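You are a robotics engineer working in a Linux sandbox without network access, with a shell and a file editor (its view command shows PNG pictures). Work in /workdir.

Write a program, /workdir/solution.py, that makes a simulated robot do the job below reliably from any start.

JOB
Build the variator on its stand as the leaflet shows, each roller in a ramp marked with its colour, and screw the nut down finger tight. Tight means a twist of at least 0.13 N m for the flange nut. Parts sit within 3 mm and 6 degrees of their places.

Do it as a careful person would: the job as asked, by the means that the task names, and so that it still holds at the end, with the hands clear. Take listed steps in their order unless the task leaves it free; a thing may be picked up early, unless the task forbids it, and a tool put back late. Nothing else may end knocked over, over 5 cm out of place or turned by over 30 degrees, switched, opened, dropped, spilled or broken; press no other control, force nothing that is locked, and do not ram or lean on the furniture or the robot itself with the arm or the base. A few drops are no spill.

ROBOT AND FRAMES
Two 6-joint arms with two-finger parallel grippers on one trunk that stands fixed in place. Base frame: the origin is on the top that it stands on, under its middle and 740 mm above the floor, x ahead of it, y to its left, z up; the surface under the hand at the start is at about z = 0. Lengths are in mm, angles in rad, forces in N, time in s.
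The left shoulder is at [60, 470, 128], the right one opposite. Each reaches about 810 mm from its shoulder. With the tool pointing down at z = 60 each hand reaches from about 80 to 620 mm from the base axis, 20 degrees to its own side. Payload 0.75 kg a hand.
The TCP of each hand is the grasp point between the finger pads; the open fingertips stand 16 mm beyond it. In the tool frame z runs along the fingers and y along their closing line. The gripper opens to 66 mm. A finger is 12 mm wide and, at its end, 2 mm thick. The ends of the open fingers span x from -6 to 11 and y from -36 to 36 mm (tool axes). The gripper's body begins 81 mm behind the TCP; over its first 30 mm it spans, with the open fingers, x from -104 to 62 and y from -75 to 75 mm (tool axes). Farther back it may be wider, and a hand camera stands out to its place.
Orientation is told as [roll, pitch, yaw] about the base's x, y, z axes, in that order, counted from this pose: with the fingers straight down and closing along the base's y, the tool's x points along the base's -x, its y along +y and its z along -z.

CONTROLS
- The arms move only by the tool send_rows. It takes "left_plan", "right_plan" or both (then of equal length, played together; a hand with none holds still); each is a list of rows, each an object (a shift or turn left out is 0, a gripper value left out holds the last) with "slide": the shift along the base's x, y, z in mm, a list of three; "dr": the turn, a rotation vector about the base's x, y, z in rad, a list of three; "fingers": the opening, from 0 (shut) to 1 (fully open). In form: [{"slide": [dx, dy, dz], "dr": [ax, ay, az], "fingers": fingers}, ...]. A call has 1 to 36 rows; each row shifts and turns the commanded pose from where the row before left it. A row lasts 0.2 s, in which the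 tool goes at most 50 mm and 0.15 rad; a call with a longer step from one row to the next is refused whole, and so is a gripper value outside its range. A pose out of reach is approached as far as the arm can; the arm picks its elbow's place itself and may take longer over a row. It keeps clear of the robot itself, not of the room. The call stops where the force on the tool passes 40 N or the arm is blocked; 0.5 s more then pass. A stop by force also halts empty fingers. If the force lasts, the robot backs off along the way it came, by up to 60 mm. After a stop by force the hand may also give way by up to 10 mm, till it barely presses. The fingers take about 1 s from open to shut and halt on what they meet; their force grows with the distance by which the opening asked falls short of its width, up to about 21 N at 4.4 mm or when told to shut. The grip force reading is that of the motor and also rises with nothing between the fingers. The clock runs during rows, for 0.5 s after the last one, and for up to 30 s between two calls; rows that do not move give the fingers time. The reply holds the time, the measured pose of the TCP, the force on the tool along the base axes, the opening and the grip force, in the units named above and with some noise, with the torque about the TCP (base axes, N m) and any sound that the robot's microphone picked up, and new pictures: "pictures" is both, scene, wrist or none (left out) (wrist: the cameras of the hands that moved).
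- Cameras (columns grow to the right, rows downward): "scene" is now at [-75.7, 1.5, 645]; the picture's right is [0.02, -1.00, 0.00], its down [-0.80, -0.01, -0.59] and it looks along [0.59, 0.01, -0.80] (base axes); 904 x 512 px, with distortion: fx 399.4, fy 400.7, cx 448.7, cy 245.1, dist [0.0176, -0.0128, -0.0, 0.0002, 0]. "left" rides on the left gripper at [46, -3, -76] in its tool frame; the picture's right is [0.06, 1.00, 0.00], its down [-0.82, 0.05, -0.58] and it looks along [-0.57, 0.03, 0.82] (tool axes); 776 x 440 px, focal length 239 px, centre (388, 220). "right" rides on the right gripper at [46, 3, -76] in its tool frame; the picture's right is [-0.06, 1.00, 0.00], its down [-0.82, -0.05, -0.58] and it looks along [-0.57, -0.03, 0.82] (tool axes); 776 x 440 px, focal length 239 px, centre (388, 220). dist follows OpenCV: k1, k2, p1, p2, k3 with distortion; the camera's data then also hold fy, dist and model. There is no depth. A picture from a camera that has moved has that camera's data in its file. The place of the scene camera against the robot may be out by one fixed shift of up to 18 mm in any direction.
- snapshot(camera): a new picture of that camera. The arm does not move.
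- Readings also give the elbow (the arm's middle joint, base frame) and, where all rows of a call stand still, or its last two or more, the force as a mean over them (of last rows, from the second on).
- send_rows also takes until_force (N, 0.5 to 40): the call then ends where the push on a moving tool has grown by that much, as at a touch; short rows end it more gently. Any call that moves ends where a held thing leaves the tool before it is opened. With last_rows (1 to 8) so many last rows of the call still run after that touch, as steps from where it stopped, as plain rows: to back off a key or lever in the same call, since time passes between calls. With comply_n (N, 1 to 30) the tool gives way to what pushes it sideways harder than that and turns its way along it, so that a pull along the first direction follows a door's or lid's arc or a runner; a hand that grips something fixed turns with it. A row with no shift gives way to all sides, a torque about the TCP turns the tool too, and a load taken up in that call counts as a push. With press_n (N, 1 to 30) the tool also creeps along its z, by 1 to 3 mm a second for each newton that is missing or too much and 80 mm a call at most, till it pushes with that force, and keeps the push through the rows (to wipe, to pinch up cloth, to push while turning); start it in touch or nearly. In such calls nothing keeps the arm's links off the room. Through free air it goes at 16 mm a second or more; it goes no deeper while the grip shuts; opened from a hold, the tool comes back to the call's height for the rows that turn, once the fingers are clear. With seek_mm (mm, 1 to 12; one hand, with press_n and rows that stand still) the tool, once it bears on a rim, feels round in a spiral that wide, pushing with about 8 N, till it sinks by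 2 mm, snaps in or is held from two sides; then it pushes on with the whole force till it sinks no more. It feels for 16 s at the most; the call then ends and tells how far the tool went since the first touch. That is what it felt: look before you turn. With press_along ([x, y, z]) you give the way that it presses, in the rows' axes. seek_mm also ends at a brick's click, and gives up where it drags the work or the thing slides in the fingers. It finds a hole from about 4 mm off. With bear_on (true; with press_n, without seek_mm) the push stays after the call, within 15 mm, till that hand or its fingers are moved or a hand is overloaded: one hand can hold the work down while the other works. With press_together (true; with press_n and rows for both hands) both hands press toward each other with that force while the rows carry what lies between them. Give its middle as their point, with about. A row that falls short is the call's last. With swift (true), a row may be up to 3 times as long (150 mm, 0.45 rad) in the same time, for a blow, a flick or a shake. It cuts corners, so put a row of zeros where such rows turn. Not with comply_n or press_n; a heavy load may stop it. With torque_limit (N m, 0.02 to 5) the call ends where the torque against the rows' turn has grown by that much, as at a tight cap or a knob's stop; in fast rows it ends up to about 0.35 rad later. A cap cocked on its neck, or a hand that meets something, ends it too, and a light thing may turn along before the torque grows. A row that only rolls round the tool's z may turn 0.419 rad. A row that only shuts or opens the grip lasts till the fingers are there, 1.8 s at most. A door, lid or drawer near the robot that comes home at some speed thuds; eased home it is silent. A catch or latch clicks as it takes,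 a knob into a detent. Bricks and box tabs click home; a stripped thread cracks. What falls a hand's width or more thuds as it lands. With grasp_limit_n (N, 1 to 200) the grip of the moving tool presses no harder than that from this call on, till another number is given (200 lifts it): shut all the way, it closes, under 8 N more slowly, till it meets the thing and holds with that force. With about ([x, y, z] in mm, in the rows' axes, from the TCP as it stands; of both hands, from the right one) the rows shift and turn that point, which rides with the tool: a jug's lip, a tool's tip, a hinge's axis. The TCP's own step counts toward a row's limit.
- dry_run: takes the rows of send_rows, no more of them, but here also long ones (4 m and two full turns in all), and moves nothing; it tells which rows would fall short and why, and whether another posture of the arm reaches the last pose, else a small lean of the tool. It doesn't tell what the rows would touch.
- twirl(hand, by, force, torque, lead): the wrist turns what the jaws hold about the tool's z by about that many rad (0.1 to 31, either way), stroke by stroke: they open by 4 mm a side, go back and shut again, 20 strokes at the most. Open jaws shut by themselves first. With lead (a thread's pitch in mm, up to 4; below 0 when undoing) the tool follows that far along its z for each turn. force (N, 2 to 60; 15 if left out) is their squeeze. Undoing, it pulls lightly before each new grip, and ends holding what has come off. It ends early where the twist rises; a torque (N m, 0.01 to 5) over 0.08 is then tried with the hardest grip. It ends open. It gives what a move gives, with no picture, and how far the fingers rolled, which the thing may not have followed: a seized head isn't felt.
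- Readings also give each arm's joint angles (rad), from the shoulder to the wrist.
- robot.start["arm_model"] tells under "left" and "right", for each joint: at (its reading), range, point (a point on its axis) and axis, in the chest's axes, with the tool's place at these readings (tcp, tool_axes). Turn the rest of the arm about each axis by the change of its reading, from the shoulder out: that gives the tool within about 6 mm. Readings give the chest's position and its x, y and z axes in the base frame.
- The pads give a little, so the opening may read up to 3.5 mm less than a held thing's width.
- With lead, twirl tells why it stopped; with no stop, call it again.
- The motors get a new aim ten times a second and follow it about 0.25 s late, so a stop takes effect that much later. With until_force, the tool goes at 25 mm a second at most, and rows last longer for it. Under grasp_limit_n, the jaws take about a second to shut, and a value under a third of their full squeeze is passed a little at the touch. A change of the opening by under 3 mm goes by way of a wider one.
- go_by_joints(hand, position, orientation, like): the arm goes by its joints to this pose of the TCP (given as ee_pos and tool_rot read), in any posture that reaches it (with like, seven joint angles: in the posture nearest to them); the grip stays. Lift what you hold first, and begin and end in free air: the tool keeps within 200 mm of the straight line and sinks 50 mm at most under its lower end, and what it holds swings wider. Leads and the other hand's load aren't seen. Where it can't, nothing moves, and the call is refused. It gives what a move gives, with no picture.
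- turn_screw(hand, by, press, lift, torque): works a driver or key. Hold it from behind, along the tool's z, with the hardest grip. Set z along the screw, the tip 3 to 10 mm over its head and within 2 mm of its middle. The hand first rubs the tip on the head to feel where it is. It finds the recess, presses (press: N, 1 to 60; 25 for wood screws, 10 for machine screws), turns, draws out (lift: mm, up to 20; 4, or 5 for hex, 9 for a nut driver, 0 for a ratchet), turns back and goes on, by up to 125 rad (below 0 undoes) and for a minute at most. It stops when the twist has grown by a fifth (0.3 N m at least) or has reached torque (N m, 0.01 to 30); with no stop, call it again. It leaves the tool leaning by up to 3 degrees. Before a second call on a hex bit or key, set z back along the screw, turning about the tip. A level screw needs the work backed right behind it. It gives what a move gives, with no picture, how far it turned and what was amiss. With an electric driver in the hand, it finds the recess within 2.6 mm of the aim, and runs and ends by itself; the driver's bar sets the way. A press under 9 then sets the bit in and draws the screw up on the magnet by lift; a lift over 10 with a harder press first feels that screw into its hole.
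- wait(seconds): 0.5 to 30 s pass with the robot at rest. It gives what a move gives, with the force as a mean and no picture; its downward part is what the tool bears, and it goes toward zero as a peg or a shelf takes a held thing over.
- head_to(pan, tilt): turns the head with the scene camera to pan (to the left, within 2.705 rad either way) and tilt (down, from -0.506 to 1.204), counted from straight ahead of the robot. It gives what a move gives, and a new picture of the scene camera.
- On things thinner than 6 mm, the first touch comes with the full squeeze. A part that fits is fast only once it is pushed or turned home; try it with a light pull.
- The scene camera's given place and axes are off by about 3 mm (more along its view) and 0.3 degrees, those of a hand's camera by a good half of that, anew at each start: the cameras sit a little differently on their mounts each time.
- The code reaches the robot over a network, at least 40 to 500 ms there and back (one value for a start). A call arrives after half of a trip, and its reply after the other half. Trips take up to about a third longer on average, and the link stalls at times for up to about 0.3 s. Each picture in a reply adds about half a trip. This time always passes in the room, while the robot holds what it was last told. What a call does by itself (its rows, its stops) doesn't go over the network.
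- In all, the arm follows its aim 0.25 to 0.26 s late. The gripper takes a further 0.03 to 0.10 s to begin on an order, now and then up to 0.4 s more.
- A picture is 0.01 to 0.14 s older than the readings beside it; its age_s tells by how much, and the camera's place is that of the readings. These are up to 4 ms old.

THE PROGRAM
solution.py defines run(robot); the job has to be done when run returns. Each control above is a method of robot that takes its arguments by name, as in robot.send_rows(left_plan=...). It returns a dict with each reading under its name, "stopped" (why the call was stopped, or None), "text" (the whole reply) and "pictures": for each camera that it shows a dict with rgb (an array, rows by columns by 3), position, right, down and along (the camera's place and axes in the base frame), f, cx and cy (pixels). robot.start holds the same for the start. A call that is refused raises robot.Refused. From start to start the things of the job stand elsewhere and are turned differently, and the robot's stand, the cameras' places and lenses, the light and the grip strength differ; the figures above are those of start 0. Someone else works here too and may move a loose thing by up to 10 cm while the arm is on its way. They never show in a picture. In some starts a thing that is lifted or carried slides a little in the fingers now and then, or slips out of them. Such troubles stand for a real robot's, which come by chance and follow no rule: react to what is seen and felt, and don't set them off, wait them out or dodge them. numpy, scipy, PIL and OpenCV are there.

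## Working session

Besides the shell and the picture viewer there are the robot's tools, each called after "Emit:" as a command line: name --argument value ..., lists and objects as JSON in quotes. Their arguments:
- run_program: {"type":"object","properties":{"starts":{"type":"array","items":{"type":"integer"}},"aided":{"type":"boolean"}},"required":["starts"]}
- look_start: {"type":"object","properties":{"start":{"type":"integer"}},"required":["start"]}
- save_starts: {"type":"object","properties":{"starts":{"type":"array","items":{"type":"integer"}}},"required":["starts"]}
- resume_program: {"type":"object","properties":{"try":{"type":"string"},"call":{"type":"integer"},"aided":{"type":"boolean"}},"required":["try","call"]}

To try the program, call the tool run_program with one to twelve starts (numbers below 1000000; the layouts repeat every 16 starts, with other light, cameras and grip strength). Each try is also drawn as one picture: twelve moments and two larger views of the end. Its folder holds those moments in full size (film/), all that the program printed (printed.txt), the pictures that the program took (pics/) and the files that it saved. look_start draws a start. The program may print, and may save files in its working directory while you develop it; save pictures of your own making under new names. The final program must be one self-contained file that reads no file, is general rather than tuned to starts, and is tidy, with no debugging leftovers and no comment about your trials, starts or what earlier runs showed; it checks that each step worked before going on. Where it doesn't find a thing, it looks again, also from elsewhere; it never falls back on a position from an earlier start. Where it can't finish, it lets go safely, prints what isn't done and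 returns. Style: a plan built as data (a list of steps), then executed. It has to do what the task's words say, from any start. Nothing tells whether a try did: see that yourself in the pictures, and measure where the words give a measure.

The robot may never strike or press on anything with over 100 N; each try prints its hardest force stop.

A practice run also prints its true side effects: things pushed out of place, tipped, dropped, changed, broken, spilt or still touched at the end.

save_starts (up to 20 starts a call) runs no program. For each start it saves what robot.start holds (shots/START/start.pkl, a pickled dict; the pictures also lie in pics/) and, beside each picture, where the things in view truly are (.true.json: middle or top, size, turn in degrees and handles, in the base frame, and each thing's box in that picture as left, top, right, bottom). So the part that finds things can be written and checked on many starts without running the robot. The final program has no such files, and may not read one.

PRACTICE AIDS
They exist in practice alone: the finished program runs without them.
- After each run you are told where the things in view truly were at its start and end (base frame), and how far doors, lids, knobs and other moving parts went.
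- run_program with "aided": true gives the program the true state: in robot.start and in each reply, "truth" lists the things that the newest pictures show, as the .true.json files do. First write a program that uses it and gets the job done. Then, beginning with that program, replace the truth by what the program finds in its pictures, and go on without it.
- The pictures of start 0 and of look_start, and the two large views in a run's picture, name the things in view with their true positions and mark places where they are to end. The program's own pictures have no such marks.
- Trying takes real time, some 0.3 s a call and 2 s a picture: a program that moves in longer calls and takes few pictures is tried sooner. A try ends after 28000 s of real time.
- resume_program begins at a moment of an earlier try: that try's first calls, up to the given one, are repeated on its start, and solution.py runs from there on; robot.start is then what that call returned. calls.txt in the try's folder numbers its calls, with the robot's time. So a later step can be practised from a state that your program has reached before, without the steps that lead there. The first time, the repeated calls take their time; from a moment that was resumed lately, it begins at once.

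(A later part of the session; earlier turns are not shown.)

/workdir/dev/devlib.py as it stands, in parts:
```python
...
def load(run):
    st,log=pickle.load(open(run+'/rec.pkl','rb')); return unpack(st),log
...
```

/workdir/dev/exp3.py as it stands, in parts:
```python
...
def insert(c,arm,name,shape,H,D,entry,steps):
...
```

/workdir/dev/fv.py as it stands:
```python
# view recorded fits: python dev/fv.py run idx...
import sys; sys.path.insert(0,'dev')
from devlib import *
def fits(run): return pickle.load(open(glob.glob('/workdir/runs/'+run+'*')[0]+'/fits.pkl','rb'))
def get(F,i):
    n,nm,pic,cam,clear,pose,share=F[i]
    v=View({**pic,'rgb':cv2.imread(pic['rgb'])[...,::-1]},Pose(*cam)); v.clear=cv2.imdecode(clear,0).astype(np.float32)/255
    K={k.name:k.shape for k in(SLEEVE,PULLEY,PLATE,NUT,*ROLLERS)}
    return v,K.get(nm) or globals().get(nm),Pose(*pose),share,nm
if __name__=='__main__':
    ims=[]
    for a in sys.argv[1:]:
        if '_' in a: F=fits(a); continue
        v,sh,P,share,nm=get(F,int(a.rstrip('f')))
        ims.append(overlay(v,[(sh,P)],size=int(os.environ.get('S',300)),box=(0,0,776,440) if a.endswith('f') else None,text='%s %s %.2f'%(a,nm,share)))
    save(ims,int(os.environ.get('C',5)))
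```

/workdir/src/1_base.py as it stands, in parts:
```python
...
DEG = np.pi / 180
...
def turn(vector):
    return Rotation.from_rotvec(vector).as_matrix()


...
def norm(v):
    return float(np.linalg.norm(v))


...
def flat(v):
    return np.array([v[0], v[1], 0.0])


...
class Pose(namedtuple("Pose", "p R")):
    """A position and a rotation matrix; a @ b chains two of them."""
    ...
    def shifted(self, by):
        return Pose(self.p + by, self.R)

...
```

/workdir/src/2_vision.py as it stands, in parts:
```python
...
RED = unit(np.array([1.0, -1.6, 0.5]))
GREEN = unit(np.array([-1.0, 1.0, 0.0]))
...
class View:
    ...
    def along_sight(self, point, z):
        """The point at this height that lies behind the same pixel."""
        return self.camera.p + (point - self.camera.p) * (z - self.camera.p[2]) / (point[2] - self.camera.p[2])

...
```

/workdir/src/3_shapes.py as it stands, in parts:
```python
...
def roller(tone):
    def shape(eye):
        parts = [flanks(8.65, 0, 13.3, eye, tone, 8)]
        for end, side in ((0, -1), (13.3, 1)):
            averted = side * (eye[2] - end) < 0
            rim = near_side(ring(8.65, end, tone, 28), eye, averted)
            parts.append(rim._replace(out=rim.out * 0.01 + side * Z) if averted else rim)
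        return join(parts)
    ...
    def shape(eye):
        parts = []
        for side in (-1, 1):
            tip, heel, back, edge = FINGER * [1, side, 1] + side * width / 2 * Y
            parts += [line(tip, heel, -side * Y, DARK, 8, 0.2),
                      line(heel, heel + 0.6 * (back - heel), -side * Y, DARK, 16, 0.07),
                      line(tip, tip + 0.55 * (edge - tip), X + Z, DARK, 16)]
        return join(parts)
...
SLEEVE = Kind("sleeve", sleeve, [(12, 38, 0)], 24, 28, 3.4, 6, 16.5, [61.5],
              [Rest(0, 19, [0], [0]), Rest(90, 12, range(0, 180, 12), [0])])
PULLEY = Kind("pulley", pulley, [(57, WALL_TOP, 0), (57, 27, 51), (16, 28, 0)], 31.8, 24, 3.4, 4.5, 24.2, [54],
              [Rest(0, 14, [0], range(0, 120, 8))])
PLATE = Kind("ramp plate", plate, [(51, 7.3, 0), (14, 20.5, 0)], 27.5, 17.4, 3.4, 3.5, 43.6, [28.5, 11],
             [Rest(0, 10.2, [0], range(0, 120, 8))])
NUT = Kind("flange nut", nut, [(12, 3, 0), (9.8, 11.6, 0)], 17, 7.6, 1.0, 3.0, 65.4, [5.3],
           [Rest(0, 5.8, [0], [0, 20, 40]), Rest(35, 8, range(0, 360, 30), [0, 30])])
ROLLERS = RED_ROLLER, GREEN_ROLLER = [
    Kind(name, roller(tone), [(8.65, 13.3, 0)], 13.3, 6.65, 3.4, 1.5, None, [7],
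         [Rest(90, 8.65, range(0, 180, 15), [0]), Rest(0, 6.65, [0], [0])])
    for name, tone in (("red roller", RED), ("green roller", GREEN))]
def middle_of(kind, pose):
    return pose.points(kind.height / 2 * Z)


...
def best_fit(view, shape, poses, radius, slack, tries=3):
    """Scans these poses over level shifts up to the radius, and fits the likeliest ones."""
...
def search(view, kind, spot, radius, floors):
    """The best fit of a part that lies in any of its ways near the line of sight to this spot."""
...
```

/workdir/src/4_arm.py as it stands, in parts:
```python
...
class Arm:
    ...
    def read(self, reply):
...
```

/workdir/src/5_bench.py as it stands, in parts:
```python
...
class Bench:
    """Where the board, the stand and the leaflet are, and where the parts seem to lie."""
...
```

```bash
cd /workdir; for d in runs/022_*; do echo "== $d"; grep -E "FAILED|STOPPED|SOUND|Not done|built|Traceback|-> False|cpu|feel_in f|feel_in \[|survey$" $d/out.txt | cut -c1-150 | head -40; done
```

```text
== runs/022_start32
   0   0    survey
 492 297    roll -> False q 2.80 lag 0.004 twist 0.02 z 100.6
 504 302      roll -> False q -2.58 lag -0.015 twist 0.00 z 116.4
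 514 308    roll -> False q -0.46 lag 0.010 twist 0.05 z 102.9
 518 309    roll -> False q 1.54 lag 0.006 twist 0.04 z 102.2
 520 310    roll -> False q 2.74 lag 0.006 twist 0.08 z 102.0
 525 313      roll -> False q -2.59 lag -0.013 twist 0.00 z 102.7
 535 319    roll -> False q -0.43 lag 0.013 twist 0.08 z 101.0
 539 320    roll -> False q 1.57 lag 0.015 twist 0.04 z 100.1
 541 321    roll -> False q 2.75 lag 0.004 twist 0.01 z 99.8
 546 324      roll -> False q -2.58 lag -0.018 twist 0.00 z 102.0
 555 329    roll -> False q -0.35 lag 0.009 twist 0.05 z 102.4
 559 330    roll -> False q 1.64 lag 0.012 twist 0.02 z 101.3
 561 331    roll -> False q 2.75 lag 0.004 twist 0.03 z 101.1
 567 334      roll -> False q -2.57 lag -0.026 twist 0.04 z 103.7
 577 341    roll -> False q -0.67 lag 0.007 twist 0.08 z 99.5
 581 342    roll -> False q 1.32 lag 0.014 twist 0.05 z 98.6
 584 343    roll -> False q 2.75 lag -0.001 twist 0.04 z 98.3
 589 346      roll -> False q -2.57 lag -0.028 twist 0.02 z 101.7
 598 351      STOPPED stopped in row 15 (right hand): the held thing left the tool; the commanded pose is now the measured one
 599 352    roll -> False q -0.62 lag -0.001 twist 0.02 z 106.1
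 600 353    roll -> False q -0.60 lag 0.006 twist 0.03 z 106.2
 601 354    roll -> False q -0.57 lag 0.003 twist 0.05 z 106.2
 602 355    roll -> False q -0.54 lag 0.003 twist 0.02 z 106.2
 603 356    roll -> False q -0.51 lag 0.009 twist 0.06 z 106.3
 604 357    roll -> False q -0.48 lag 0.005 twist 0.02 z 106.4
 605 358    roll -> False q -0.44 lag 0.001 twist 0.01 z 106.5
 606 359    roll -> False q -0.41 lag -0.003 twist 0.05 z 106.7
 609 362      roll -> False q -2.60 lag 0.002 twist 0.00 z 119.2
 624 369    roll -> False q -0.76 lag 0.012 twist 0.03 z 97.5
 630 370    roll -> False q 1.25 lag -0.005 twist 0.08 z 97.2
 635 371    roll -> False q 2.74 lag 0.011 twist 0.05 z 97.1
 641 374      roll -> False q -2.60 lag -0.000 twist 0.01 z 98.5
 649 377    roll -> False q -0.61 lag 0.001 twist 0.03 z 99.7
 656 378    roll -> False q 1.40 lag -0.006 twist 0.09 z 101.3
 658 379      STOPPED stopped in row 11 (right hand): the held thing left the tool; the commanded pose is now the measured one
 659 380    roll -> False q 2.04 lag 0.010 twist 0.03 z 104.8
 660 381    roll -> False q 2.07 lag 0.006 twist 0.04 z 104.8
 661 382    roll -> False q 2.10 lag 0.008 twist 0.06 z 104.8
 662 383    roll -> False q 2.13 lag 0.007 twist 0.05 z 105.0
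== runs/022_start33
   0   0    survey
 471 234    roll -> False q 2.81 lag -0.006 twist 0.02 z 101.9
 485 239      roll -> False q -2.59 lag -0.009 twist 0.04 z 118.2
 497 245    roll -> False q -0.39 lag 0.011 twist 0.04 z 100.7
 500 246    roll -> False q 1.62 lag 0.003 twist 0.01 z 100.0
 503 247    roll -> False q 2.75 lag -0.000 twist 0.07 z 99.8
 509 250      roll -> False q -2.59 lag -0.009 twist 0.02 z 102.3
 517 254    roll -> False q -0.52 lag 0.012 twist 0.10 z 102.4
 521 255    roll -> False q 1.49 lag 0.006 twist 0.03 z 101.4
 524 256    roll -> False q 2.76 lag -0.007 twist 0.03 z 101.2
 529 259      roll -> False q -2.57 lag -0.030 twist 0.01 z 104.1
 539 264    roll -> False q -0.46 lag 0.009 twist 0.08 z 101.8
 543 265    roll -> False q 1.54 lag 0.005 twist 0.05 z 100.5
 546 266    roll -> False q 2.76 lag -0.006 twist 0.02 z 100.1
 551 269      roll -> False q -2.57 lag -0.033 twist 0.04 z 102.6
 558 272    roll -> False q -0.61 lag 0.007 twist 0.06 z 100.2
 562 273    roll -> False q 1.38 lag 0.011 twist 0.02 z 99.5
 565 274    roll -> False q 2.75 lag -0.005 twist 0.02 z 99.1
 571 277      roll -> False q -2.57 lag -0.031 twist 0.00 z 103.4
 589 286    roll -> False q -0.60 lag 0.007 twist 0.07 z 97.8
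 595 287    roll -> False q 1.39 lag 0.011 twist 0.04 z 97.0
 600 288    roll -> False q 2.76 lag -0.006 twist 0.01 z 96.4
 606 291      roll -> False q -2.56 lag -0.038 twist 0.01 z 99.3
 619 296    roll -> False q -0.65 lag 0.004 twist 0.07 z 98.4
 625 297    roll -> False q 1.34 lag 0.015 twist 0.00 z 97.2
 630 298    roll -> False q 2.76 lag -0.010 twist 0.01 z 96.8
 636 301      roll -> False q -2.56 lag -0.040 twist 0.00 z 97.4
 645 304    roll -> False q -0.55 lag 0.013 twist 0.06 z 96.4
 654 305    roll -> False q 1.43 lag 0.032 twist 0.25 z 95.0
 655 306    roll -> False q 1.46 lag 0.026 twist 0.22 z 94.8
 656 307    roll -> False q 1.49 lag 0.031 twist 0.22 z 94.9
 657 308    roll -> False q 1.52 lag 0.029 twist 0.22 z 95.0
 658 309    roll -> False q 1.56 lag 0.024 twist 0.25 z 95.0
 660 310    roll -> False q 1.59 lag 0.022 twist 0.25 z 94.9
 661 311    roll -> False q 1.61 lag 0.027 twist 0.22 z 94.9
 662 312    roll -> False q 1.65 lag 0.025 twist 0.21 z 94.8
 663 313    roll -> False q 1.68 lag 0.023 twist 0.24 z 94.8
 669 316      roll -> False q -2.56 lag -0.041 twist 0.03 z 94.8
 675 319      STOPPED stopped in row 7 (right hand): the torque grew by the amount asked; the commanded pose is now the measured one
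 676 320    roll -> False q -1.61 lag 0.022 twist 0.21 z 97.9
== runs/022_start34
   0   0    survey
 303 162  is_laid -> False 
 341 185      feel_in [313.6 -34.4  52.5]<t90 y-178> 5.27
 381 206        FAILED the green roller does not go in
 381 206      FAILED the green roller does not go in
 396 217      feel_in [315.6 -35.   53.8]<t90 y-179> 4.23
 441 238        FAILED the green roller does not go in
 441 238      FAILED the green roller does not go in
 448 243      feel_in [316.4 -36.7  52.6]<t90 y-180> 5.66
 491 264        FAILED the green roller does not go in
 491 264      FAILED the green roller does not go in
 493 265    FAILED the green roller does not go in
 533 290      feel_in [316.5 -36.7  53.5]<t90 y179> 8.30
 546 298      feel_in [316.5 -36.7  53.5]<t90 y179> 5.69
 588 319        FAILED the green roller does not go in
 588 319      FAILED the green roller does not go in
 603 330      feel_in [317.2 -37.4  53.9]<t90 y178> 5.84
 648 351        FAILED the green roller does not go in
 648 351      FAILED the green roller does not go in
 657 357      feel_in [317.9 -37.4  53.9]<t90 y177> 5.62
 700 378        FAILED the green roller does not go in
 700 378      FAILED the green roller does not go in
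 701 379    FAILED the green roller does not go in
 746 408      feel_in [318.1 -38.1  53. ]<t90 y176> 10.02
 756 414      feel_in [318.1 -38.1  53. ]<t90 y176> 5.23
 798 435        FAILED the green roller does not go in
 798 435      FAILED the green roller does not go in
 815 447      feel_in [318.2 -37.6  54. ]<t90 y176> 4.75
 858 468        FAILED the green roller does not go in
 858 468      FAILED the green roller does not go in
 873 479      feel_in [318.6 -39.4  53.3]<t90 y176> 5.37
 915 500        FAILED the green roller does not go in
 915 500      FAILED the green roller does not go in
 917 501    FAILED the green roller does not go in
 962 530      feel_in [318.7 -39.6  52.8]<t90 y176> 5.24
1003 551        FAILED the green roller does not go in
1003 551      FAILED the green roller does not go in
1019 562      feel_in [319.  -39.   53.9]<t90 y175> 4.72
1061 583        FAILED the green roller does not go in
1061 583      FAILED the green roller does not go in
== runs/022_start36
   0   0    survey
  58  29      feel_in [303.3 -63.3  26.6]<t0 y10> 30.73
  65  34      feel_in [303.3 -63.3  26.6]<t0 y10> 14.65
 110  63      feel_in [303.4 -62.7  34.6]<t0 y32> 28.48
 316 192      feel_in [326.1 -83.3  54.4]<t90 y61> 6.45
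 461 278    roll -> False q 2.79 lag 0.007 twist 0.10 z 102.6
 473 283      roll -> False q -2.58 lag -0.018 twist 0.01 z 117.7
 483 289    roll -> False q -0.40 lag 0.012 twist 0.06 z 102.6
 487 290    roll -> False q 1.60 lag 0.011 twist 0.07 z 102.0
 489 291    roll -> False q 2.74 lag 0.008 twist 0.05 z 101.9
 495 294      roll -> False q -2.58 lag -0.020 twist 0.01 z 101.4
 503 299    roll -> False q -0.42 lag 0.010 twist 0.05 z 103.5
 507 300    roll -> False q 1.59 lag 0.008 twist 0.08 z 102.9
 509 301    roll -> False q 2.75 lag 0.003 twist 0.05 z 102.5
 515 304      roll -> False q -2.59 lag -0.010 twist 0.03 z 103.7
 521 307    roll -> False q -0.55 lag 0.017 twist 0.07 z 100.2
 524 308    roll -> False q 1.46 lag 0.015 twist 0.04 z 99.6
 527 309    roll -> False q 2.75 lag 0.003 twist 0.05 z 99.6
 532 312      roll -> False q -2.58 lag -0.019 twist 0.02 z 102.1
 540 316    roll -> False q -0.62 lag 0.011 twist 0.05 z 99.3
 543 317    roll -> False q 1.37 lag 0.022 twist 0.03 z 98.5
 546 318    roll -> False q 2.75 lag 0.005 twist 0.04 z 98.3
 551 321      roll -> False q -2.58 lag -0.017 twist 0.00 z 102.5
 560 326    roll -> False q -0.41 lag 0.012 twist 0.07 z 98.8
 564 327    roll -> False q 1.59 lag 0.021 twist 0.03 z 98.1
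 566 328    roll -> False q 2.74 lag 0.007 twist 0.06 z 98.0
 571 331      roll -> False q -2.58 lag -0.022 twist 0.03 z 101.7
 585 338    roll -> False q -0.63 lag 0.013 twist 0.05 z 99.1
 592 339    roll -> False q 1.37 lag 0.016 twist 0.04 z 98.7
 596 340    roll -> False q 2.75 lag -0.004 twist 0.06 z 98.6
 602 343      roll -> False q -2.57 lag -0.028 twist 0.00 z 101.3
 612 347    roll -> False q -0.59 lag 0.005 twist 0.01 z 95.7
 620 348    roll -> False q 1.37 lag 0.042 twist 0.27 z 94.9
 621 349    roll -> False q 1.40 lag 0.043 twist 0.29 z 94.8
 622 350    roll -> False q 1.44 lag 0.037 twist 0.31 z 94.8
 623 351    roll -> False q 1.46 lag 0.041 twist 0.29 z 94.8
 624 352    roll -> False q 1.50 lag 0.040 twist 0.31 z 94.7
 625 353    roll -> False q 1.52 lag 0.042 twist 0.29 z 94.8
 626 354    roll -> False q 1.55 lag 0.043 twist 0.37 z 94.7
The variator is built; the nut took 0.32 N m.
== runs/022_start38
   0   0    survey
  78  23      FAILED the sleeve is no longer where it was seen
  78  23    FAILED the sleeve is no longer where it was seen
  81  24  is_mounted -> False 
 113  33      FAILED no way was found to take the sleeve from [509.  86.  22.]
 113  33    FAILED no way was found to take the sleeve from [509.  86.  22.]
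 120  35  is_mounted -> False 
 550 285    roll -> False q 2.79 lag 0.006 twist 0.11 z 101.9
 563 290      roll -> False q -2.59 lag -0.015 twist 0.03 z 119.0
 571 295    roll -> False q -0.50 lag 0.009 twist 0.10 z 102.7
 575 296    roll -> False q 1.51 lag 0.002 twist 0.05 z 102.2
 577 297    roll -> False q 2.75 lag 0.003 twist 0.05 z 101.8
 583 300      roll -> False q -2.58 lag -0.020 twist 0.03 z 100.4
 591 305    roll -> False q -0.55 lag 0.004 twist 0.09 z 101.1
 595 306    roll -> False q 1.45 lag 0.003 twist 0.01 z 100.8
 597 307    roll -> False q 2.75 lag -0.002 twist 0.07 z 100.5
 603 310      roll -> False q -2.57 lag -0.027 twist 0.00 z 103.0
 610 314    roll -> False q -0.38 lag 0.002 twist 0.05 z 101.9
 614 315    roll -> False q 1.62 lag 0.005 twist 0.02 z 101.4
 616 316    roll -> False q 2.75 lag -0.002 twist 0.01 z 101.2
 621 319      roll -> False q -2.57 lag -0.032 twist 0.03 z 103.9
 627 322    roll -> False q -0.67 lag -0.001 twist 0.06 z 101.3
 631 323    roll -> False q 1.32 lag 0.010 twist 0.01 z 100.9
 633 324    roll -> False q 2.76 lag -0.007 twist 0.07 z 100.6
 639 327      roll -> False q -2.57 lag -0.035 twist 0.04 z 103.1
 647 332    roll -> False q -0.40 lag 0.004 twist 0.05 z 101.6
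 651 333    roll -> False q 1.60 lag 0.007 twist 0.02 z 100.9
 653 334    roll -> False q 2.76 lag -0.012 twist 0.04 z 100.9
 658 337      roll -> False q -2.56 lag -0.041 twist 0.03 z 104.0
 665 340    roll -> False q -0.40 lag -0.001 twist 0.03 z 98.6
 668 341    roll -> False q 1.60 lag 0.005 twist 0.06 z 97.8
 671 342    roll -> False q 2.76 lag -0.013 twist 0.02 z 97.2
 676 345      roll -> False q -2.56 lag -0.040 twist 0.02 z 99.4
 684 348    roll -> False q -0.49 lag 0.001 twist 0.07 z 97.0
 692 349      STOPPED stopped in row 27 (right hand): the torque grew by the amount asked; the commanded pose is now the measured one
 693 350    roll -> False q 1.31 lag 0.026 twist 0.34 z 96.2
The variator is built; the nut took 0.29 N m.
cpu 45 mem 199
== runs/022_start40
   0   0    survey
 448 261      feel_in [294.3 -45.3  82.2]<t0 y-26> 4.76
 458 265    roll -> False q 2.79 lag 0.005 twist 0.01 z 100.9
 471 270      roll -> False q -2.59 lag -0.011 twist 0.04 z 123.4
 482 277    roll -> False q -0.49 lag 0.006 twist 0.06 z 103.6
 486 278    roll -> False q 1.52 lag 0.004 twist 0.02 z 103.1
 488 279    roll -> False q 2.74 lag 0.009 twist 0.05 z 102.8
 494 282      roll -> False q -2.59 lag -0.010 twist 0.02 z 102.7
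 501 286    roll -> False q -0.44 lag 0.008 twist 0.05 z 103.5
 505 287    roll -> False q 1.56 lag 0.006 twist 0.00 z 102.7
 507 288    roll -> False q 2.74 lag 0.010 twist 0.08 z 102.4
 512 291      roll -> False q -2.59 lag -0.013 twist 0.02 z 102.9
 518 294    roll -> False q -0.55 lag 0.010 twist 0.06 z 101.3
 522 295    roll -> False q 1.45 lag 0.006 twist 0.07 z 100.8
 525 296    roll -> False q 2.74 lag 0.008 twist 0.03 z 100.6
 530 299      roll -> False q -2.59 lag -0.014 twist 0.03 z 102.3
 536 302    roll -> False q -0.53 lag 0.011 twist 0.05 z 101.1
 540 303    roll -> False q 1.46 lag 0.013 twist 0.00 z 100.3
 542 304    roll -> False q 2.74 lag 0.006 twist 0.01 z 100.1
 547 307      roll -> False q -2.58 lag -0.017 twist 0.03 z 103.3
 558 311    roll -> False q -0.51 lag 0.016 twist 0.10 z 97.8
 564 312    roll -> False q 1.50 lag 0.006 twist 0.07 z 97.8
 568 313    roll -> False q 2.75 lag -0.003 twist 0.04 z 97.6
 574 316      roll -> False q -2.57 lag -0.026 twist 0.03 z 101.9
 584 320    roll -> False q -0.54 lag 0.011 twist 0.07 z 96.7
 591 321    roll -> False q 1.46 lag 0.011 twist 0.02 z 96.0
 595 322    roll -> False q 2.76 lag -0.005 twist 0.02 z 95.7
 600 325      roll -> False q -2.57 lag -0.029 twist 0.04 z 100.9
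 610 328    roll -> False q -0.48 lag 0.012 twist 0.05 z 96.1
 617 329    roll -> False q 1.50 lag 0.039 twist 0.27 z 95.1
 618 330    roll -> False q 1.54 lag 0.027 twist 0.22 z 95.0
 619 331    roll -> False q 1.56 lag 0.033 twist 0.29 z 95.0
 620 332    roll -> False q 1.59 lag 0.029 twist 0.26 z 94.7
 621 333    roll -> False q 1.63 lag 0.028 twist 0.23 z 94.7
 622 334    roll -> False q 1.66 lag 0.026 twist 0.24 z 94.6
 623 335    roll -> False q 1.69 lag 0.027 twist 0.16 z 94.6
 624 336    roll -> False q 1.72 lag 0.023 twist 0.17 z 94.6
 625 337    roll -> False q 1.76 lag 0.017 twist 0.16 z 94.5
 630 340      roll -> False q -2.57 lag -0.032 twist 0.02 z 96.8
 636 344      STOPPED stopped in row 5 (right hand): the torque grew by the amount asked; the commanded pose is now the measured one
== runs/022_start42
   0   0    survey
 295 167      feel_in [311.  -87.4  53.9]<t90 y-177> 5.76
 471 282    roll -> False q 2.79 lag 0.011 twist 0.10 z 102.0
 483 287      roll -> False q -2.60 lag -0.003 twist 0.02 z 117.3
 492 292    roll -> False q -0.38 lag 0.014 twist 0.03 z 101.0
 496 293    roll -> False q 1.62 lag 0.009 twist 0.03 z 100.8
 498 294    roll -> False q 2.74 lag 0.009 twist 0.01 z 100.5
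 503 297      roll -> False q -2.59 lag -0.011 twist 0.02 z 100.6
 511 301    roll -> False q -0.49 lag 0.012 twist 0.06 z 101.1
 514 302    roll -> False q 1.51 lag 0.013 twist 0.03 z 100.7
 517 303    roll -> False q 2.74 lag 0.009 twist 0.06 z 100.4
 522 306      roll -> False q -2.59 lag -0.015 twist 0.02 z 99.7
 529 310    roll -> False q -0.45 lag 0.016 twist 0.07 z 100.2
 533 311    roll -> False q 1.56 lag 0.014 twist 0.04 z 100.0
 535 312    roll -> False q 2.74 lag 0.006 twist 0.01 z 99.8
 541 315      roll -> False q -2.59 lag -0.011 twist 0.02 z 102.3
 549 320    roll -> False q -0.59 lag 0.014 twist 0.09 z 101.8
 553 321    roll -> False q 1.40 lag 0.017 twist 0.08 z 101.5
 555 322    roll -> False q 2.74 lag 0.010 twist 0.00 z 101.2
 561 325      roll -> False q -2.59 lag -0.013 twist 0.01 z 104.8
 574 331    roll -> False q -0.46 lag 0.010 twist 0.08 z 99.4
 580 332    roll -> False q 1.53 lag 0.014 twist 0.06 z 98.9
 584 333    roll -> False q 2.75 lag 0.005 twist 0.07 z 99.0
 589 336      roll -> False q -2.58 lag -0.024 twist 0.00 z 101.1
 598 341    roll -> False q -0.40 lag 0.011 twist 0.06 z 97.8
 602 342    roll -> False q 1.60 lag 0.016 twist 0.02 z 97.2
 604 343    roll -> False q 2.74 lag 0.005 twist 0.01 z 96.8
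 609 346      roll -> False q -2.58 lag -0.016 twist 0.00 z 100.4
 619 350    roll -> False q -0.39 lag 0.016 twist 0.09 z 97.9
 627 351      STOPPED stopped in row 26 (right hand): the torque grew by the amount asked; the commanded pose is now the measured one
 628 352    roll -> False q 1.32 lag 0.025 twist 0.27 z 97.4
 629 353    roll -> False q 1.34 lag 0.035 twist 0.34 z 97.3
 630 354    roll -> False q 1.37 lag 0.032 twist 0.36 z 97.3
The variator is built; the nut took 0.31 N m.
cpu 21 mem 200
== runs/022_start44
   0   0    survey
 364 216      feel_in [313.7 -71.9  54.5]<t90 y63> 6.36
 449 272    roll -> False q 2.80 lag 0.000 twist 0.05 z 101.0
 461 277      roll -> False q -2.58 lag -0.018 twist 0.05 z 118.0
 470 282    roll -> False q -0.36 lag 0.010 twist 0.02 z 103.3
 474 283    roll -> False q 1.66 lag -0.004 twist 0.03 z 102.7
 476 284    roll -> False q 2.75 lag -0.001 twist 0.02 z 102.5
 481 287      roll -> False q -2.58 lag -0.019 twist 0.02 z 102.6
 489 292    roll -> False q -0.57 lag 0.005 twist 0.03 z 102.5
 493 293    roll -> False q 1.43 lag 0.008 twist 0.03 z 101.9
 496 294    roll -> False q 2.75 lag 0.002 twist 0.07 z 101.8
 501 297      roll -> False q -2.59 lag -0.015 twist 0.06 z 104.2
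 507 300    roll -> False q -0.53 lag 0.007 twist 0.05 z 99.1
 510 301    roll -> False q 1.47 lag 0.008 twist 0.02 z 98.2
 513 302    roll -> False q 2.76 lag -0.007 twist 0.04 z 98.3
 518 305      roll -> False q -2.57 lag -0.027 twist 0.02 z 101.2
 524 308    roll -> False q -0.62 lag 0.009 twist 0.04 z 101.5
 528 309    roll -> False q 1.37 lag 0.014 twist 0.05 z 100.7
 530 310    roll -> False q 2.75 lag 0.001 twist 0.06 z 100.3
 536 313      roll -> False q -2.57 lag -0.026 twist 0.03 z 104.3
 542 316    roll -> False q -0.37 lag 0.012 twist 0.05 z 99.3
 546 317    roll -> False q 1.63 lag 0.014 twist 0.05 z 98.8
 548 318    roll -> False q 2.75 lag -0.004 twist 0.07 z 98.6
 553 321      roll -> False q -2.57 lag -0.029 twist 0.01 z 101.5
 565 327    roll -> False q -0.46 lag 0.008 twist 0.06 z 98.6
 572 328    roll -> False q 1.53 lag 0.015 twist 0.08 z 97.3
 576 329    roll -> False q 2.76 lag -0.007 twist 0.07 z 96.8
 581 332      roll -> False q -2.56 lag -0.040 twist 0.03 z 96.0
 590 335    roll -> False q -0.44 lag 0.004 twist 0.07 z 96.4
 596 336      STOPPED stopped in row 25 (right hand): the torque grew by the amount asked; the commanded pose is now the measured one
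 597 337    roll -> False q 1.21 lag 0.025 twist 0.29 z 95.8
 598 338    roll -> False q 1.23 lag 0.029 twist 0.32 z 95.8
 599 339    roll -> False q 1.26 lag 0.034 twist 0.34 z 95.8
The variator is built; the nut took 0.29 N m.
cpu 22 mem 196
```

```bash
cd /workdir; awk '$1>=262 && $1<=335' runs/022_start34/out.txt | cut -c1-150; tail -3 runs/022_start34/out.txt | cut -c1-200
```

```text
 264 139      settle ->  [ 0.3 -0.2 -0.4]
 264 139    lower [314.6 -93.9  53.7]<t90 y-178> -0.00
 267 141    lower ->  gap 2.7 
 269 143    set_fingers ->  22 w 21.8
 271 144  is_laid red roller 4
 272 145    #65 pulley fit[307.2 -64.7  33.3]<t0 y32> sh0.68 n380 d [ 0.3  0.1 -0.3]
 272 145    #66 red roller fit[302.1 -93.   49.6]<t90 y1> sh0.71 n42 d [ 0.4 -0.5 -0.1]
 272 145  is_laid -> True 
 272 145  lay_roller green roller 1
 272 145    inspect green roller [ 259.  -201.2   18.6]
 275 146      #67 green roller fit[ 256.5 -205.5   18. ]<t90 y91> sh0.73 n44 d [-2.5 -4.3 -0.7]
 275 146    inspect -> (right [ 256.5 -205.5   18. ]<t90 y91>) 
 275 146    pick right green roller [ 256.5 -205.5   18. ]<t90 y91> [ 259.8 -198.8   33. ]<t0 y1>
 280 148      #68 green roller fit[ 254.9 -205.5   19.2]<t90 y91> sh0.88 n42 d [-1.6 -0.   1.2]
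 282 149      settle ->  [-0.3  0.5 -0. ]
 282 150      #69 green roller fit[ 254.4 -205.6   19.6]<t90 y90> sh0.93 n44 d [-0.5 -0.   0.4]
 283 151      set_fingers ->  0 w 12.7
 285 152      #70 green roller fit[ 3.1 -6.6 14.1]<t90 y91> sh0.83 n18 d [-1.1  0.  -0.5]
 290 153    #71 pulley fit[308.1 -63.9  33.2]<t0 y32> sh0.75 n254 d [ 0.9  0.7 -0.2]
 290 153    line_up  7
 290 153      #72 green roller fit[ 3.  -6.6 14. ]<t90 y91> sh0.06 n18 d [-0.1  0.  -0.1]
 290 153      #73 green roller fit[-0.8 -7.1 24. ]<t90 y91> sh0.00 n19 d [-3.9 -0.5 12.9]
 290 153      #74 pulley fit[308.1 -63.9  33.2]<t0 y32> sh0.75 n254 d [-0.  0.  0.]
 295 156      settle ->  [ 0.  -0.5  0.4]
 295 156    lower [313.6 -34.3  54.5]<t90 y-178> -0.00
 298 158    lower ->  gap 1.6 
 300 160    set_fingers ->  22 w 21.8
 302 161  is_laid green roller 1
 303 162    #75 pulley fit[308.3 -64.9  33.6]<t0 y32> sh0.70 n332 d [ 0.2 -0.9  0.5]
 303 162    #76 green roller fit[313.9 -36.5  50. ]<t90 y-177> sh0.19 n42 d [-0.2  0.6 -0.1]
 303 162  is_laid -> False 
 303 162  lay_roller green roller 1
 305 163    #77 pulley fit[307.8 -64.7  33.4]<t0 y32> sh0.65 n396 d [-0.5  0.1 -0.2]
 305 163    #78 green roller fit[307.1 -37.6  50.1]<t90 y91> sh0.25 n44 d [-0.7 27.2  2. ]
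 305 163    inspect green roller [ 254.8 -325.4   18.6]
 309 164      #79 green roller fit[ 253.1 -330.1   17.7]<t90 y89> sh0.77 n44 d [-1.7 -4.7 -0.9]
 309 164    inspect -> (right [ 253.1 -330.1   17.7]<t90 y89>) 
 309 164    pick right green roller [ 253.1 -330.1   17.7]<t90 y89> [ 256.6 -323.5   32.7]<t0 y-1>
 313 166      #80 green roller fit[ 252.1 -329.7   18.3]<t90 y90> sh0.88 n42 d [-1.   0.4  0.6]
 316 168      settle ->  [-0.1  0.1  0.7]
 316 169      #81 green roller fit[ 252.  -329.6   18.9]<t90 y90> sh0.89 n44 d [-0.1  0.1  0.6]
 319 171      settle ->  [-0.3 -0.2 -0.8]
 319 172      #82 green roller fit[ 251.7 -329.9   19. ]<t90 y90> sh0.91 n44 d [-0.2 -0.3  0.2]
 321 173      set_fingers ->  0 w 12.8
 322 174      #83 green roller fit[ 3.8 -6.6 16.3]<t90 y90> sh0.85 n20 d [-0.2  0.   0.6]
 327 175    #84 pulley fit[307.9 -64.1  33.4]<t0 y32> sh0.77 n243 d [ 0.1  0.6 -0. ]
 327 175    line_up  7
 327 175      #85 green roller fit[ 3.6 -6.7 16.2]<t90 y90> sh0.05 n20 d [-0.1 -0.  -0. ]
 327 175      #86 green roller fit[ 8.9 -7.6 26.3]<t90 y90> sh0.00 n29 d [ 5.2 -0.9 13.1]
 327 175      #87 pulley fit[307.9 -64.1  33.4]<t0 y32> sh0.77 n243 d [ 0.  0. -0.]
1361 682  hands_are_clear -> True 
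Not done: lay green roller 3 in a ramp of its colour; set the ramp plate on, its slides over the ribs; start the flange nut on the thread; screw the flange nut down finger tight
cpu 98 mem 203
```

```bash
cd /workdir; C=3 S=330 python dev/fv.py 022_start34 66 76 78 70 72 83; cp v/a.png v/b.png; C=2 S=600 python dev/fv.py 022_start34 76f 72f; python - <<'E'
import cv2,numpy as np
a=cv2.imread('/workdir/v/a.png'); b=cv2.imread('/workdir/v/b.png')
W=np.zeros((a.shape[0]+b.shape[0],max(a.shape[1],b.shape[1]),3),np.uint8); W[:a.shape[0],:a.shape[1]]=a; W[a.shape[0]:,:b.shape[1]]=b
cv2.imwrite('/workdir/v/a.png',W)
E
```

```text
(no output)
```

View /workdir/v/a.png

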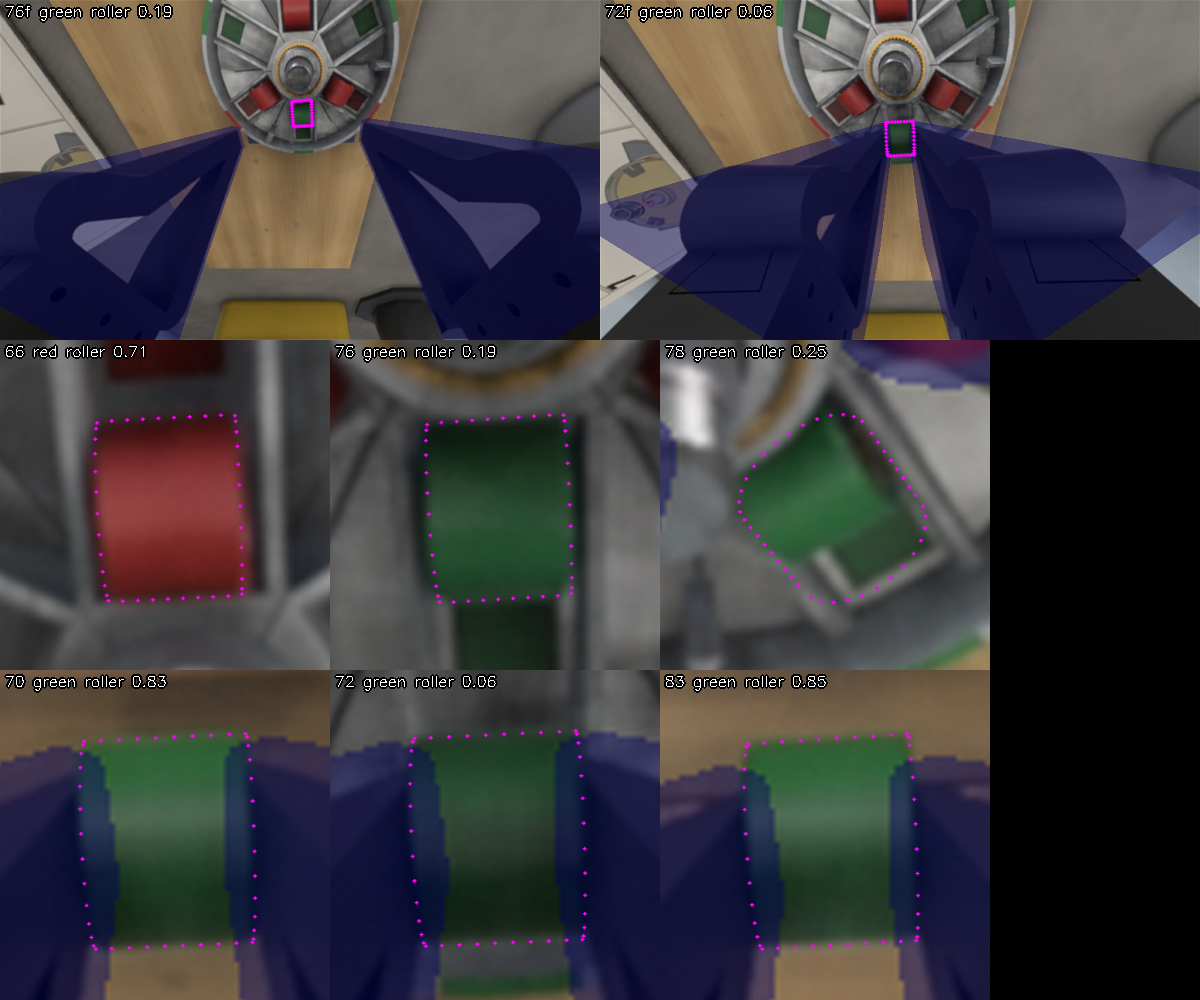

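```bash
cd /workdir; cat > dev/tone.py <<'E'
import sys; sys.path.insert(0,'dev')
from fv import *
import re
res={}
for d in sorted(glob.glob('runs/022_*')+glob.glob('runs/019_*')):
    try: F=pickle.load(open(d+'/fits.pkl','rb'))
    except Exception: continue
    L=open(d+'/out.txt').read().split('\n')
    for i,l in enumerate(L):
        if 'is_laid ->' in l and not(d.endswith('34') and int(l.split()[0])>310):
            n=int(re.search(r'#(\d+)',L[i-1]).group(1)); v,sh,P,share,nm=get(F,n); pul=Pose(*F[n-1][5]); c=nm[0]
            tone=RED if c=='r' else GREEN; K=ROLLERS[c=='g']; m=middle_of(K,P)
            for k in(1,2,3,4):
                S=roller(tone*k); sl=[3,3,1,.03,.03,.1]
                res.setdefault((c,k,'true'),[]).append(best_fit(v,S,[P],4,sl).share)
                Q=Pose(m,turn(np.pi/2*Z))@P.shifted(-m)
                res.setdefault((c,k,'cross'),[]).append(best_fit(v,S,[Q],4,sl).share)
                Q=P.shifted(9*Z); Q=Q.shifted(v.along_sight(m,m[2]+9)-m-9*Z)
                res.setdefault((c,k,'high'),[]).append(best_fit(v,S,[Q],4,sl).share)
                if c=='r':
                    Q=Pose(pul.p,turn(60*DEG*Z))@P.shifted(-pul.p)
                    res.setdefault(('g',k,'empty'),[]).append(best_fit(v,roller(GREEN*k),[Q],4,sl).share)
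                    res.setdefault(('r',k,'empty'),[]).append(best_fit(v,roller(RED*k),[Q],4,sl).share)
for k in sorted(res): print(k,len(res[k]),np.percentile(res[k],[0,10,50,90,100]))
E
python dev/tone.py
```

```text
('g', 1, 'cross') 43 [0.23 0.23 0.32 0.43 0.52]
('g', 1, 'empty') 45 [0.   0.   0.   0.14 0.16]
('g', 1, 'high') 43 [0.24 0.29 0.43 0.54 0.55]
('g', 1, 'true') 43 [0.17 0.34 0.55 0.71 0.93]
('g', 2, 'cross') 43 [0.36 0.39 0.45 0.52 0.59]
('g', 2, 'empty') 45 [0.   0.   0.   0.14 0.16]
('g', 2, 'high') 43 [0.4  0.45 0.55 0.61 0.62]
('g', 2, 'true') 43 [0.52 0.56 0.74 0.95 1.  ]
('g', 3, 'cross') 43 [0.36 0.41 0.48 0.55 0.64]
('g', 3, 'empty') 45 [0.   0.   0.02 0.15 0.16]
('g', 3, 'high') 43 [0.43 0.46 0.55 0.61 0.67]
('g', 3, 'true') 43 [0.55 0.62 0.74 0.97 1.  ]
('g', 4, 'cross') 43 [0.39 0.41 0.5  0.55 0.66]
('g', 4, 'empty') 45 [0.   0.   0.07 0.17 0.25]
('g', 4, 'high') 43 [0.4  0.48 0.55 0.6  0.67]
('g', 4, 'true') 43 [0.6  0.64 0.76 0.97 1.  ]
('r', 1, 'cross') 45 [0.32 0.41 0.5  0.57 0.68]
('r', 1, 'empty') 45 [0.   0.   0.   0.11 0.11]
('r', 1, 'high') 45 [0.4  0.45 0.5  0.57 0.64]
('r', 1, 'true') 45 [0.43 0.57 0.81 0.97 1.  ]
('r', 2, 'cross') 45 [0.36 0.43 0.52 0.67 0.82]
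('r', 2, 'empty') 45 [0.07 0.12 0.18 0.36 0.64]
('r', 2, 'high') 45 [0.43 0.48 0.55 0.62 0.64]
('r', 2, 'true') 45 [0.52 0.6  0.86 0.98 1.  ]
('r', 3, 'cross') 45 [0.41 0.43 0.55 0.74 0.82]
('r', 3, 'empty') 45 [0.16 0.2  0.3  0.54 0.66]
('r', 3, 'high') 45 [0.43 0.49 0.55 0.61 0.67]
('r', 3, 'true') 45 [0.57 0.64 0.86 0.98 1.  ]
('r', 4, 'cross') 45 [0.41 0.45 0.59 0.77 0.89]
('r', 4, 'empty') 45 [0.23 0.25 0.34 0.57 0.8 ]
('r', 4, 'high') 45 [0.43 0.52 0.57 0.62 0.69]
('r', 4, 'true') 45 [0.57 0.65 0.86 0.98 1.  ]
```

```bash
cd /workdir; awk '$1>=20 && $1<=150' runs/022_start38/out.txt | grep -v "calibrate\|bare_stand" | cut -c1-190 | head -50
```

```text
  22   6  is_ready
  22   6  is_ready -> True 
  22   6  mount sleeve
  22   6    inspect sleeve [470.6  81.3  22. ]
  39  11      #12 sleeve fit[432.   56.2  12.6]<t90 y23> sh0.44 n64 d [-38.5 -25.1  -9.3]
  39  11    survey 0
  44  13    survey ->  sleve:470,79;433,-199;427,81;212,236; puley:232,145; ramte:395,-286;234,-226; flaut:428,-194;456,79;213,248;423,65; reder:289,-210;234,-273;289,-336; greer:235,-336;23
  44  13    inspect sleeve [470.4  79.3  22.2]
  51  14      #13 sleeve fit[432.4  56.1  12.2]<t90 y25> sh0.44 n64 d [-37.9 -23.3 -10. ]
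  51  14    inspect sleeve [ 433.  -199.9   22. ]
  58  16      #14 sleeve fit[ 414.1 -239.    21.8]<t90 y74> sh0.37 n62 d [-18.9 -39.2  -0.2]
  58  16    survey 1
  62  18    survey ->  sleve:481,79;435,-199;432,68;208,185; puley:233,144; ramte:397,-288;242,-236; flaut:432,-199;471,77;198,198;433,80; reder:291,-211;235,-274;290,-338; greer:240,-213;23
  62  18    inspect sleeve [481.4  79.8  12.3]
  68  19      #15 sleeve fit[495.2 102.8   9.7]<t0 y-0> sh0.33 n82 d [13.8 23.  -2.6]
  68  19    inspect sleeve [ 435.4 -199.7   22. ]
  75  21      #16 sleeve fit[ 427.7 -202.5   -1.4]<t0 y9> sh0.57 n81 d [ -7.8  -2.8 -23.4]
  75  21    inspect -> (right [ 427.7 -202.5   -1.4]<t0 y9>) 
  75  21    pick right sleeve [ 427.7 -202.5   -1.4]<t0 y9> [ 430.9 -201.1   37.1]<t0 y24>
  78  23      #17 sleeve fit[ 424.7 -201.9   -2.8]<t0 y5> sh0.31 n81 d [-3.   0.6 -1.4]
  78  23      FAILED the sleeve is no longer where it was seen
  78  23    FAILED the sleeve is no longer where it was seen
  78  23  is_mounted sleeve
  81  24    #18 sleeve fit[290.8 -74.2  25.2]<t0 y-0> sh0.24 n83 d [ 1.6  0.8 -1.3]
  81  24  is_mounted -> False 
  81  24  mount sleeve
  81  24    inspect sleeve [ 427.7 -202.5   17.6]
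  84  25      #19 sleeve fit[ 422.7 -204.7   21.9]<t90 y48> sh0.45 n118 d [-5.  -2.3  4.3]
  84  25    survey 0
  88  27    survey ->  sleve:470,78;430,-204;426,81;212,236; puley:232,145; ramte:395,-286;241,-184; flaut:430,-198;469,80;217,252;428,77; reder:234,-273;289,-210;289,-336; greer:235,-336;23
  88  27    inspect sleeve [470.4  78.7  22.2]
  95  28      #20 sleeve fit[431.1  57.4  12. ]<t90 y16> sh0.41 n64 d [-39.2 -21.3 -10.2]
  95  28    inspect sleeve [ 430.6 -204.6   22.1]
 102  30      #21 sleeve fit[ 427.2 -197.5    9.9]<t0 y-0> sh0.36 n81 d [ -3.4   7.2 -12.2]
 102  30    survey 1
 106  32    survey ->  sleve:481,80;429,-206;431,67;213,191; puley:238,146;390,-288; ramte:397,-288;240,-237; flaut:432,-199;463,76;193,200;434,80; reder:291,-211;235,-274;290,-338; greer:23
 106  32    inspect sleeve [481.8  80.8  12.3]
 113  33      #22 sleeve fit[501.8  68.5  22.3]<t90 y69> sh0.56 n62 d [ 20.  -12.3  10. ]
 113  33    inspect -> (left [501.8  68.5  22.3]<t90 y69>) 
 113  33      FAILED no way was found to take the sleeve from [509.  86.  22.]
 113  33    FAILED no way was found to take the sleeve from [509.  86.  22.]
 113  33  is_mounted sleeve
 120  35    #23 sleeve fit[288.5 -76.7  25.2]<t1 y-0> sh0.33 n83 d [-0.7 -1.7 -1.3]
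 120  35  is_mounted -> False 
 120  35  mount sleeve
 120  35    inspect sleeve [ 429.9 -206.3   21.9]
 123  36      #24 sleeve fit[ 430.4 -198.8   22.1]<t90 y58> sh0.36 n118 d [0.5 7.5 0.3]
 123  36    survey 0
 127  38    survey ->  sleve:479,80;428,-203;427,81;218,240; puley:232,145; ramte:395,-286;234,-228; flaut:428,-195;468,80;218,252;431,75; reder:289,-210;289,-334;234,-273; greer:235,-336;29
 127  38    inspect sleeve [479.1  80.8  12.3]
```

```bash
cd /workdir; awk '$1>=127 && $1<=175' runs/022_start38/out.txt | grep -v "calibrate\|bare_stand" | cut -c1-150 | head -14; C=4 S=300 python dev/fv.py 022_start38 12 16 22 15; cp v/a.png v/b.png; C=2 S=600 python dev/fv.py 022_start38 12f 22f; cat > dev/stack.py <<'E'
import cv2,numpy as np
a=cv2.imread('/workdir/v/a.png'); b=cv2.imread('/workdir/v/b.png')
W=np.zeros((a.shape[0]+b.shape[0],max(a.shape[1],b.shape[1]),3),np.uint8); W[:a.shape[0],:a.shape[1]]=a; W[a.shape[0]:,:b.shape[1]]=b
cv2.imwrite('/workdir/v/a.png',W)
E
python dev/stack.py
```

```text
 127  38    survey ->  sleve:479,80;428,-203;427,81;218,240; puley:232,145; ramte:395,-286;234,-228; flaut:428,-195;468,80;218,252;431,75; reder:289,-
 127  38    inspect sleeve [479.1  80.8  12.3]
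 133  39      #25 sleeve fit[494.  102.9  10. ]<t0 y-0> sh0.38 n82 d [14.9 22.1 -2.3]
 133  39    inspect sleeve [ 428.7 -203.3   22.2]
 140  41      #26 sleeve fit[ 423.5 -205.    21.6]<t90 y49> sh0.46 n118 d [-5.1 -1.7 -0.5]
 140  41    survey 1
 144  43    survey ->  sleve:481,77;431,-189;433,68;216,-233; puley:233,144;390,-287; ramte:397,-288;241,-233; flaut:432,-199;472,77;238,-249;434,80; 
 144  43    inspect sleeve [481.6  77.7  12.3]
 150  44      #27 sleeve fit[498.5 100.5  -0. ]<t0 y0> sh0.37 n82 d [ 17.   22.8 -12.4]
 150  44    inspect sleeve [ 431.1 -189.2   22.3]
 157  46      #28 sleeve fit[ 431.1 -204.6   22. ]<t90 y86> sh0.37 n118 d [ -0.  -15.4  -0.3]
 157  46    inspect sleeve [434.   68.3  22.1]
 164  48      #29 sleeve fit[435.6  73.9  11.7]<t0 y5> sh0.81 n81 d [  1.6   5.6 -10.5]
 164  48    inspect -> (left [435.6  73.9  11.7]<t0 y5>) 
```

View /workdir/v/a.png

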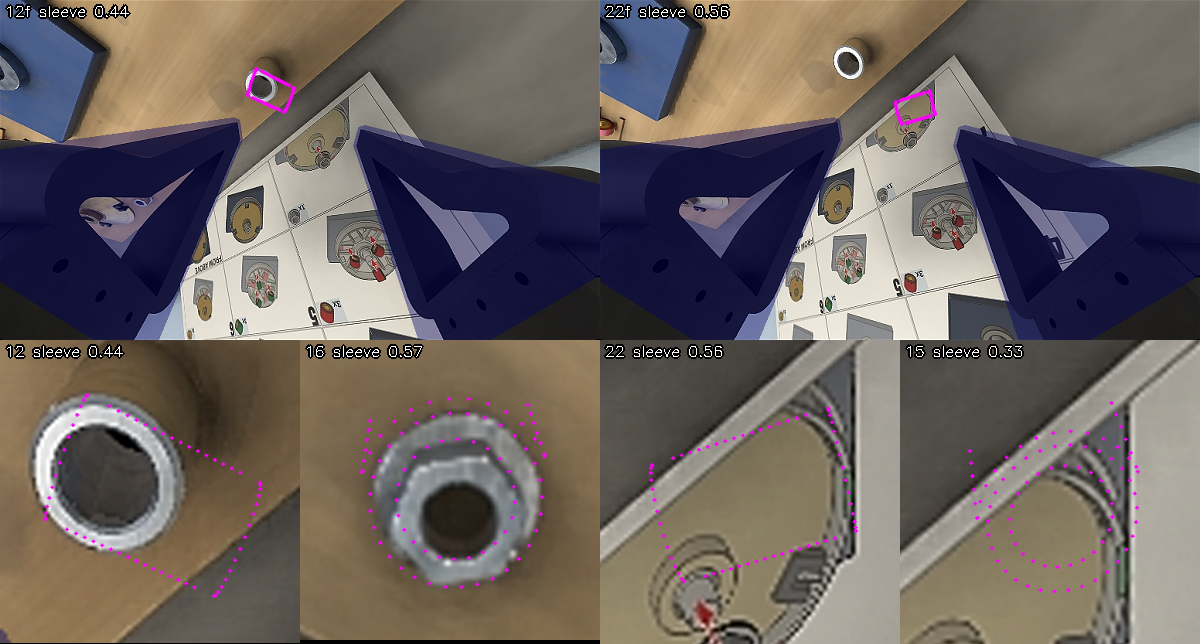

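```bash
cd /workdir
cat > dev/insp.py <<'E'
# data set of the recorded close looks
import sys; sys.path.insert(0,'dev')
from fv import *
import re,time
NAME={'sleeve':'steel sleeve','pulley':'variator pulley','ramp plate':'ramp plate','flange nut':'flange nut'}
KINDS={k.name:k for k in(SLEEVE,PULLEY,PLATE,NUT,*ROLLERS)}
def pic(p): return {**p,'rgb':cv2.imread(p['rgb'])[...,::-1].copy()}
def looks(pattern):
    for d in sorted(sum((glob.glob('runs/'+p) for p in pattern),[])):
        try: F=pickle.load(open(d+'/fits.pkl','rb')); st,log=pickle.load(open(d+'/rec.pkl','rb'))
        except Exception: continue
        r=next((r for n,a,r in log if n=='head_to'),None)
        if r is None: continue
        b=Bench(pic(r['pictures']['scene'])); b.spots={k:[] for k in KINDS}
        T={t['name']:np.array(t['centre']) for q in [x[2] for x in log[:12][::-1]] for t in q.get('truth') or []}
        off=flat(b.stand.p-T['variator stand']); cur=None
        for l in open(d+'/out.txt'):
            m=re.search(r'inspect ([a-z ]+) \[(.*)\]',l)
            if m: cur=(m.group(1),np.array(m.group(2).split(),float)); continue
            m=re.search(r'#(\d+) ([a-z ]+) fit',l)
            if m and cur and m.group(2)==cur[0]:
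                i=int(m.group(1)); v,sh,P,share,nm=get(F,i)
                tr=[np.array(t['centre'])+off for t in log[F[i][0]-1][2].get('truth') or [] if t['name']==NAME.get(nm,nm)]
                yield d[5:],i,b,v,KINDS[nm],cur[1],P,share,tr; cur=None
def err(K,P,tr): return min([norm(flat(middle_of(K,P)-t)) for t in tr] or [999])
if __name__=='__main__':
    res={}
    for d,i,b,v,K,spot,P,share,tr in looks(['019_*','022_*']):
        e=err(K,P,tr); res.setdefault((K.name,e<8),[]).append((round(share,2),round(min([norm(flat(spot-t)) for t in tr] or [999]))))
    for k in sorted(res):
        a=np.array(res[k]); print(k,len(a),'share',np.sort(a[:,0])[:8] if k[1] else np.sort(a[:,0])[::-1][:8],'med',np.median(a[:,0]),'off',np.sort(a[:,1])[::-1][:6])
E
python dev/insp.py
```

```text
('flange nut', True) 18 share [0.9  0.92 0.92 0.92 0.94 0.94 0.94 0.94] med 0.96 off [19.  5.  5.  3.  3.  3.]
('green roller', True) 49 share [0.66 0.68 0.7  0.7  0.73 0.73 0.73 0.73] med 0.8 off [6. 6. 6. 6. 5. 5.]
('pulley', False) 3 share [0.18 0.14 0.09] med 0.14 off [430.  80.  44.]
('pulley', True) 29 share [0.77 0.84 0.84 0.84 0.85 0.86 0.86 0.86] med 0.88 off [10.  8.  8.  7.  7.  4.]
('ramp plate', False) 1 share [0.17] med 0.17 off [205.]
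('ramp plate', True) 16 share [0.55 0.69 0.76 0.78 0.79 0.79 0.79 0.8 ] med 0.815 off [10.  9.  8.  5.  4.  2.]
('red roller', True) 45 share [0.66 0.68 0.68 0.68 0.7  0.7  0.7  0.73] med 0.82 off [9. 7. 6. 6. 6. 6.]
('sleeve', False) 21 share [0.57 0.56 0.46 0.45 0.44 0.44 0.41 0.38] med 0.37 off [282. 281. 279. 279. 276. 276.]
('sleeve', True) 28 share [0.73 0.77 0.78 0.8  0.8  0.8  0.81 0.81] med 0.84 off [8. 8. 4. 4. 3. 3.]
```

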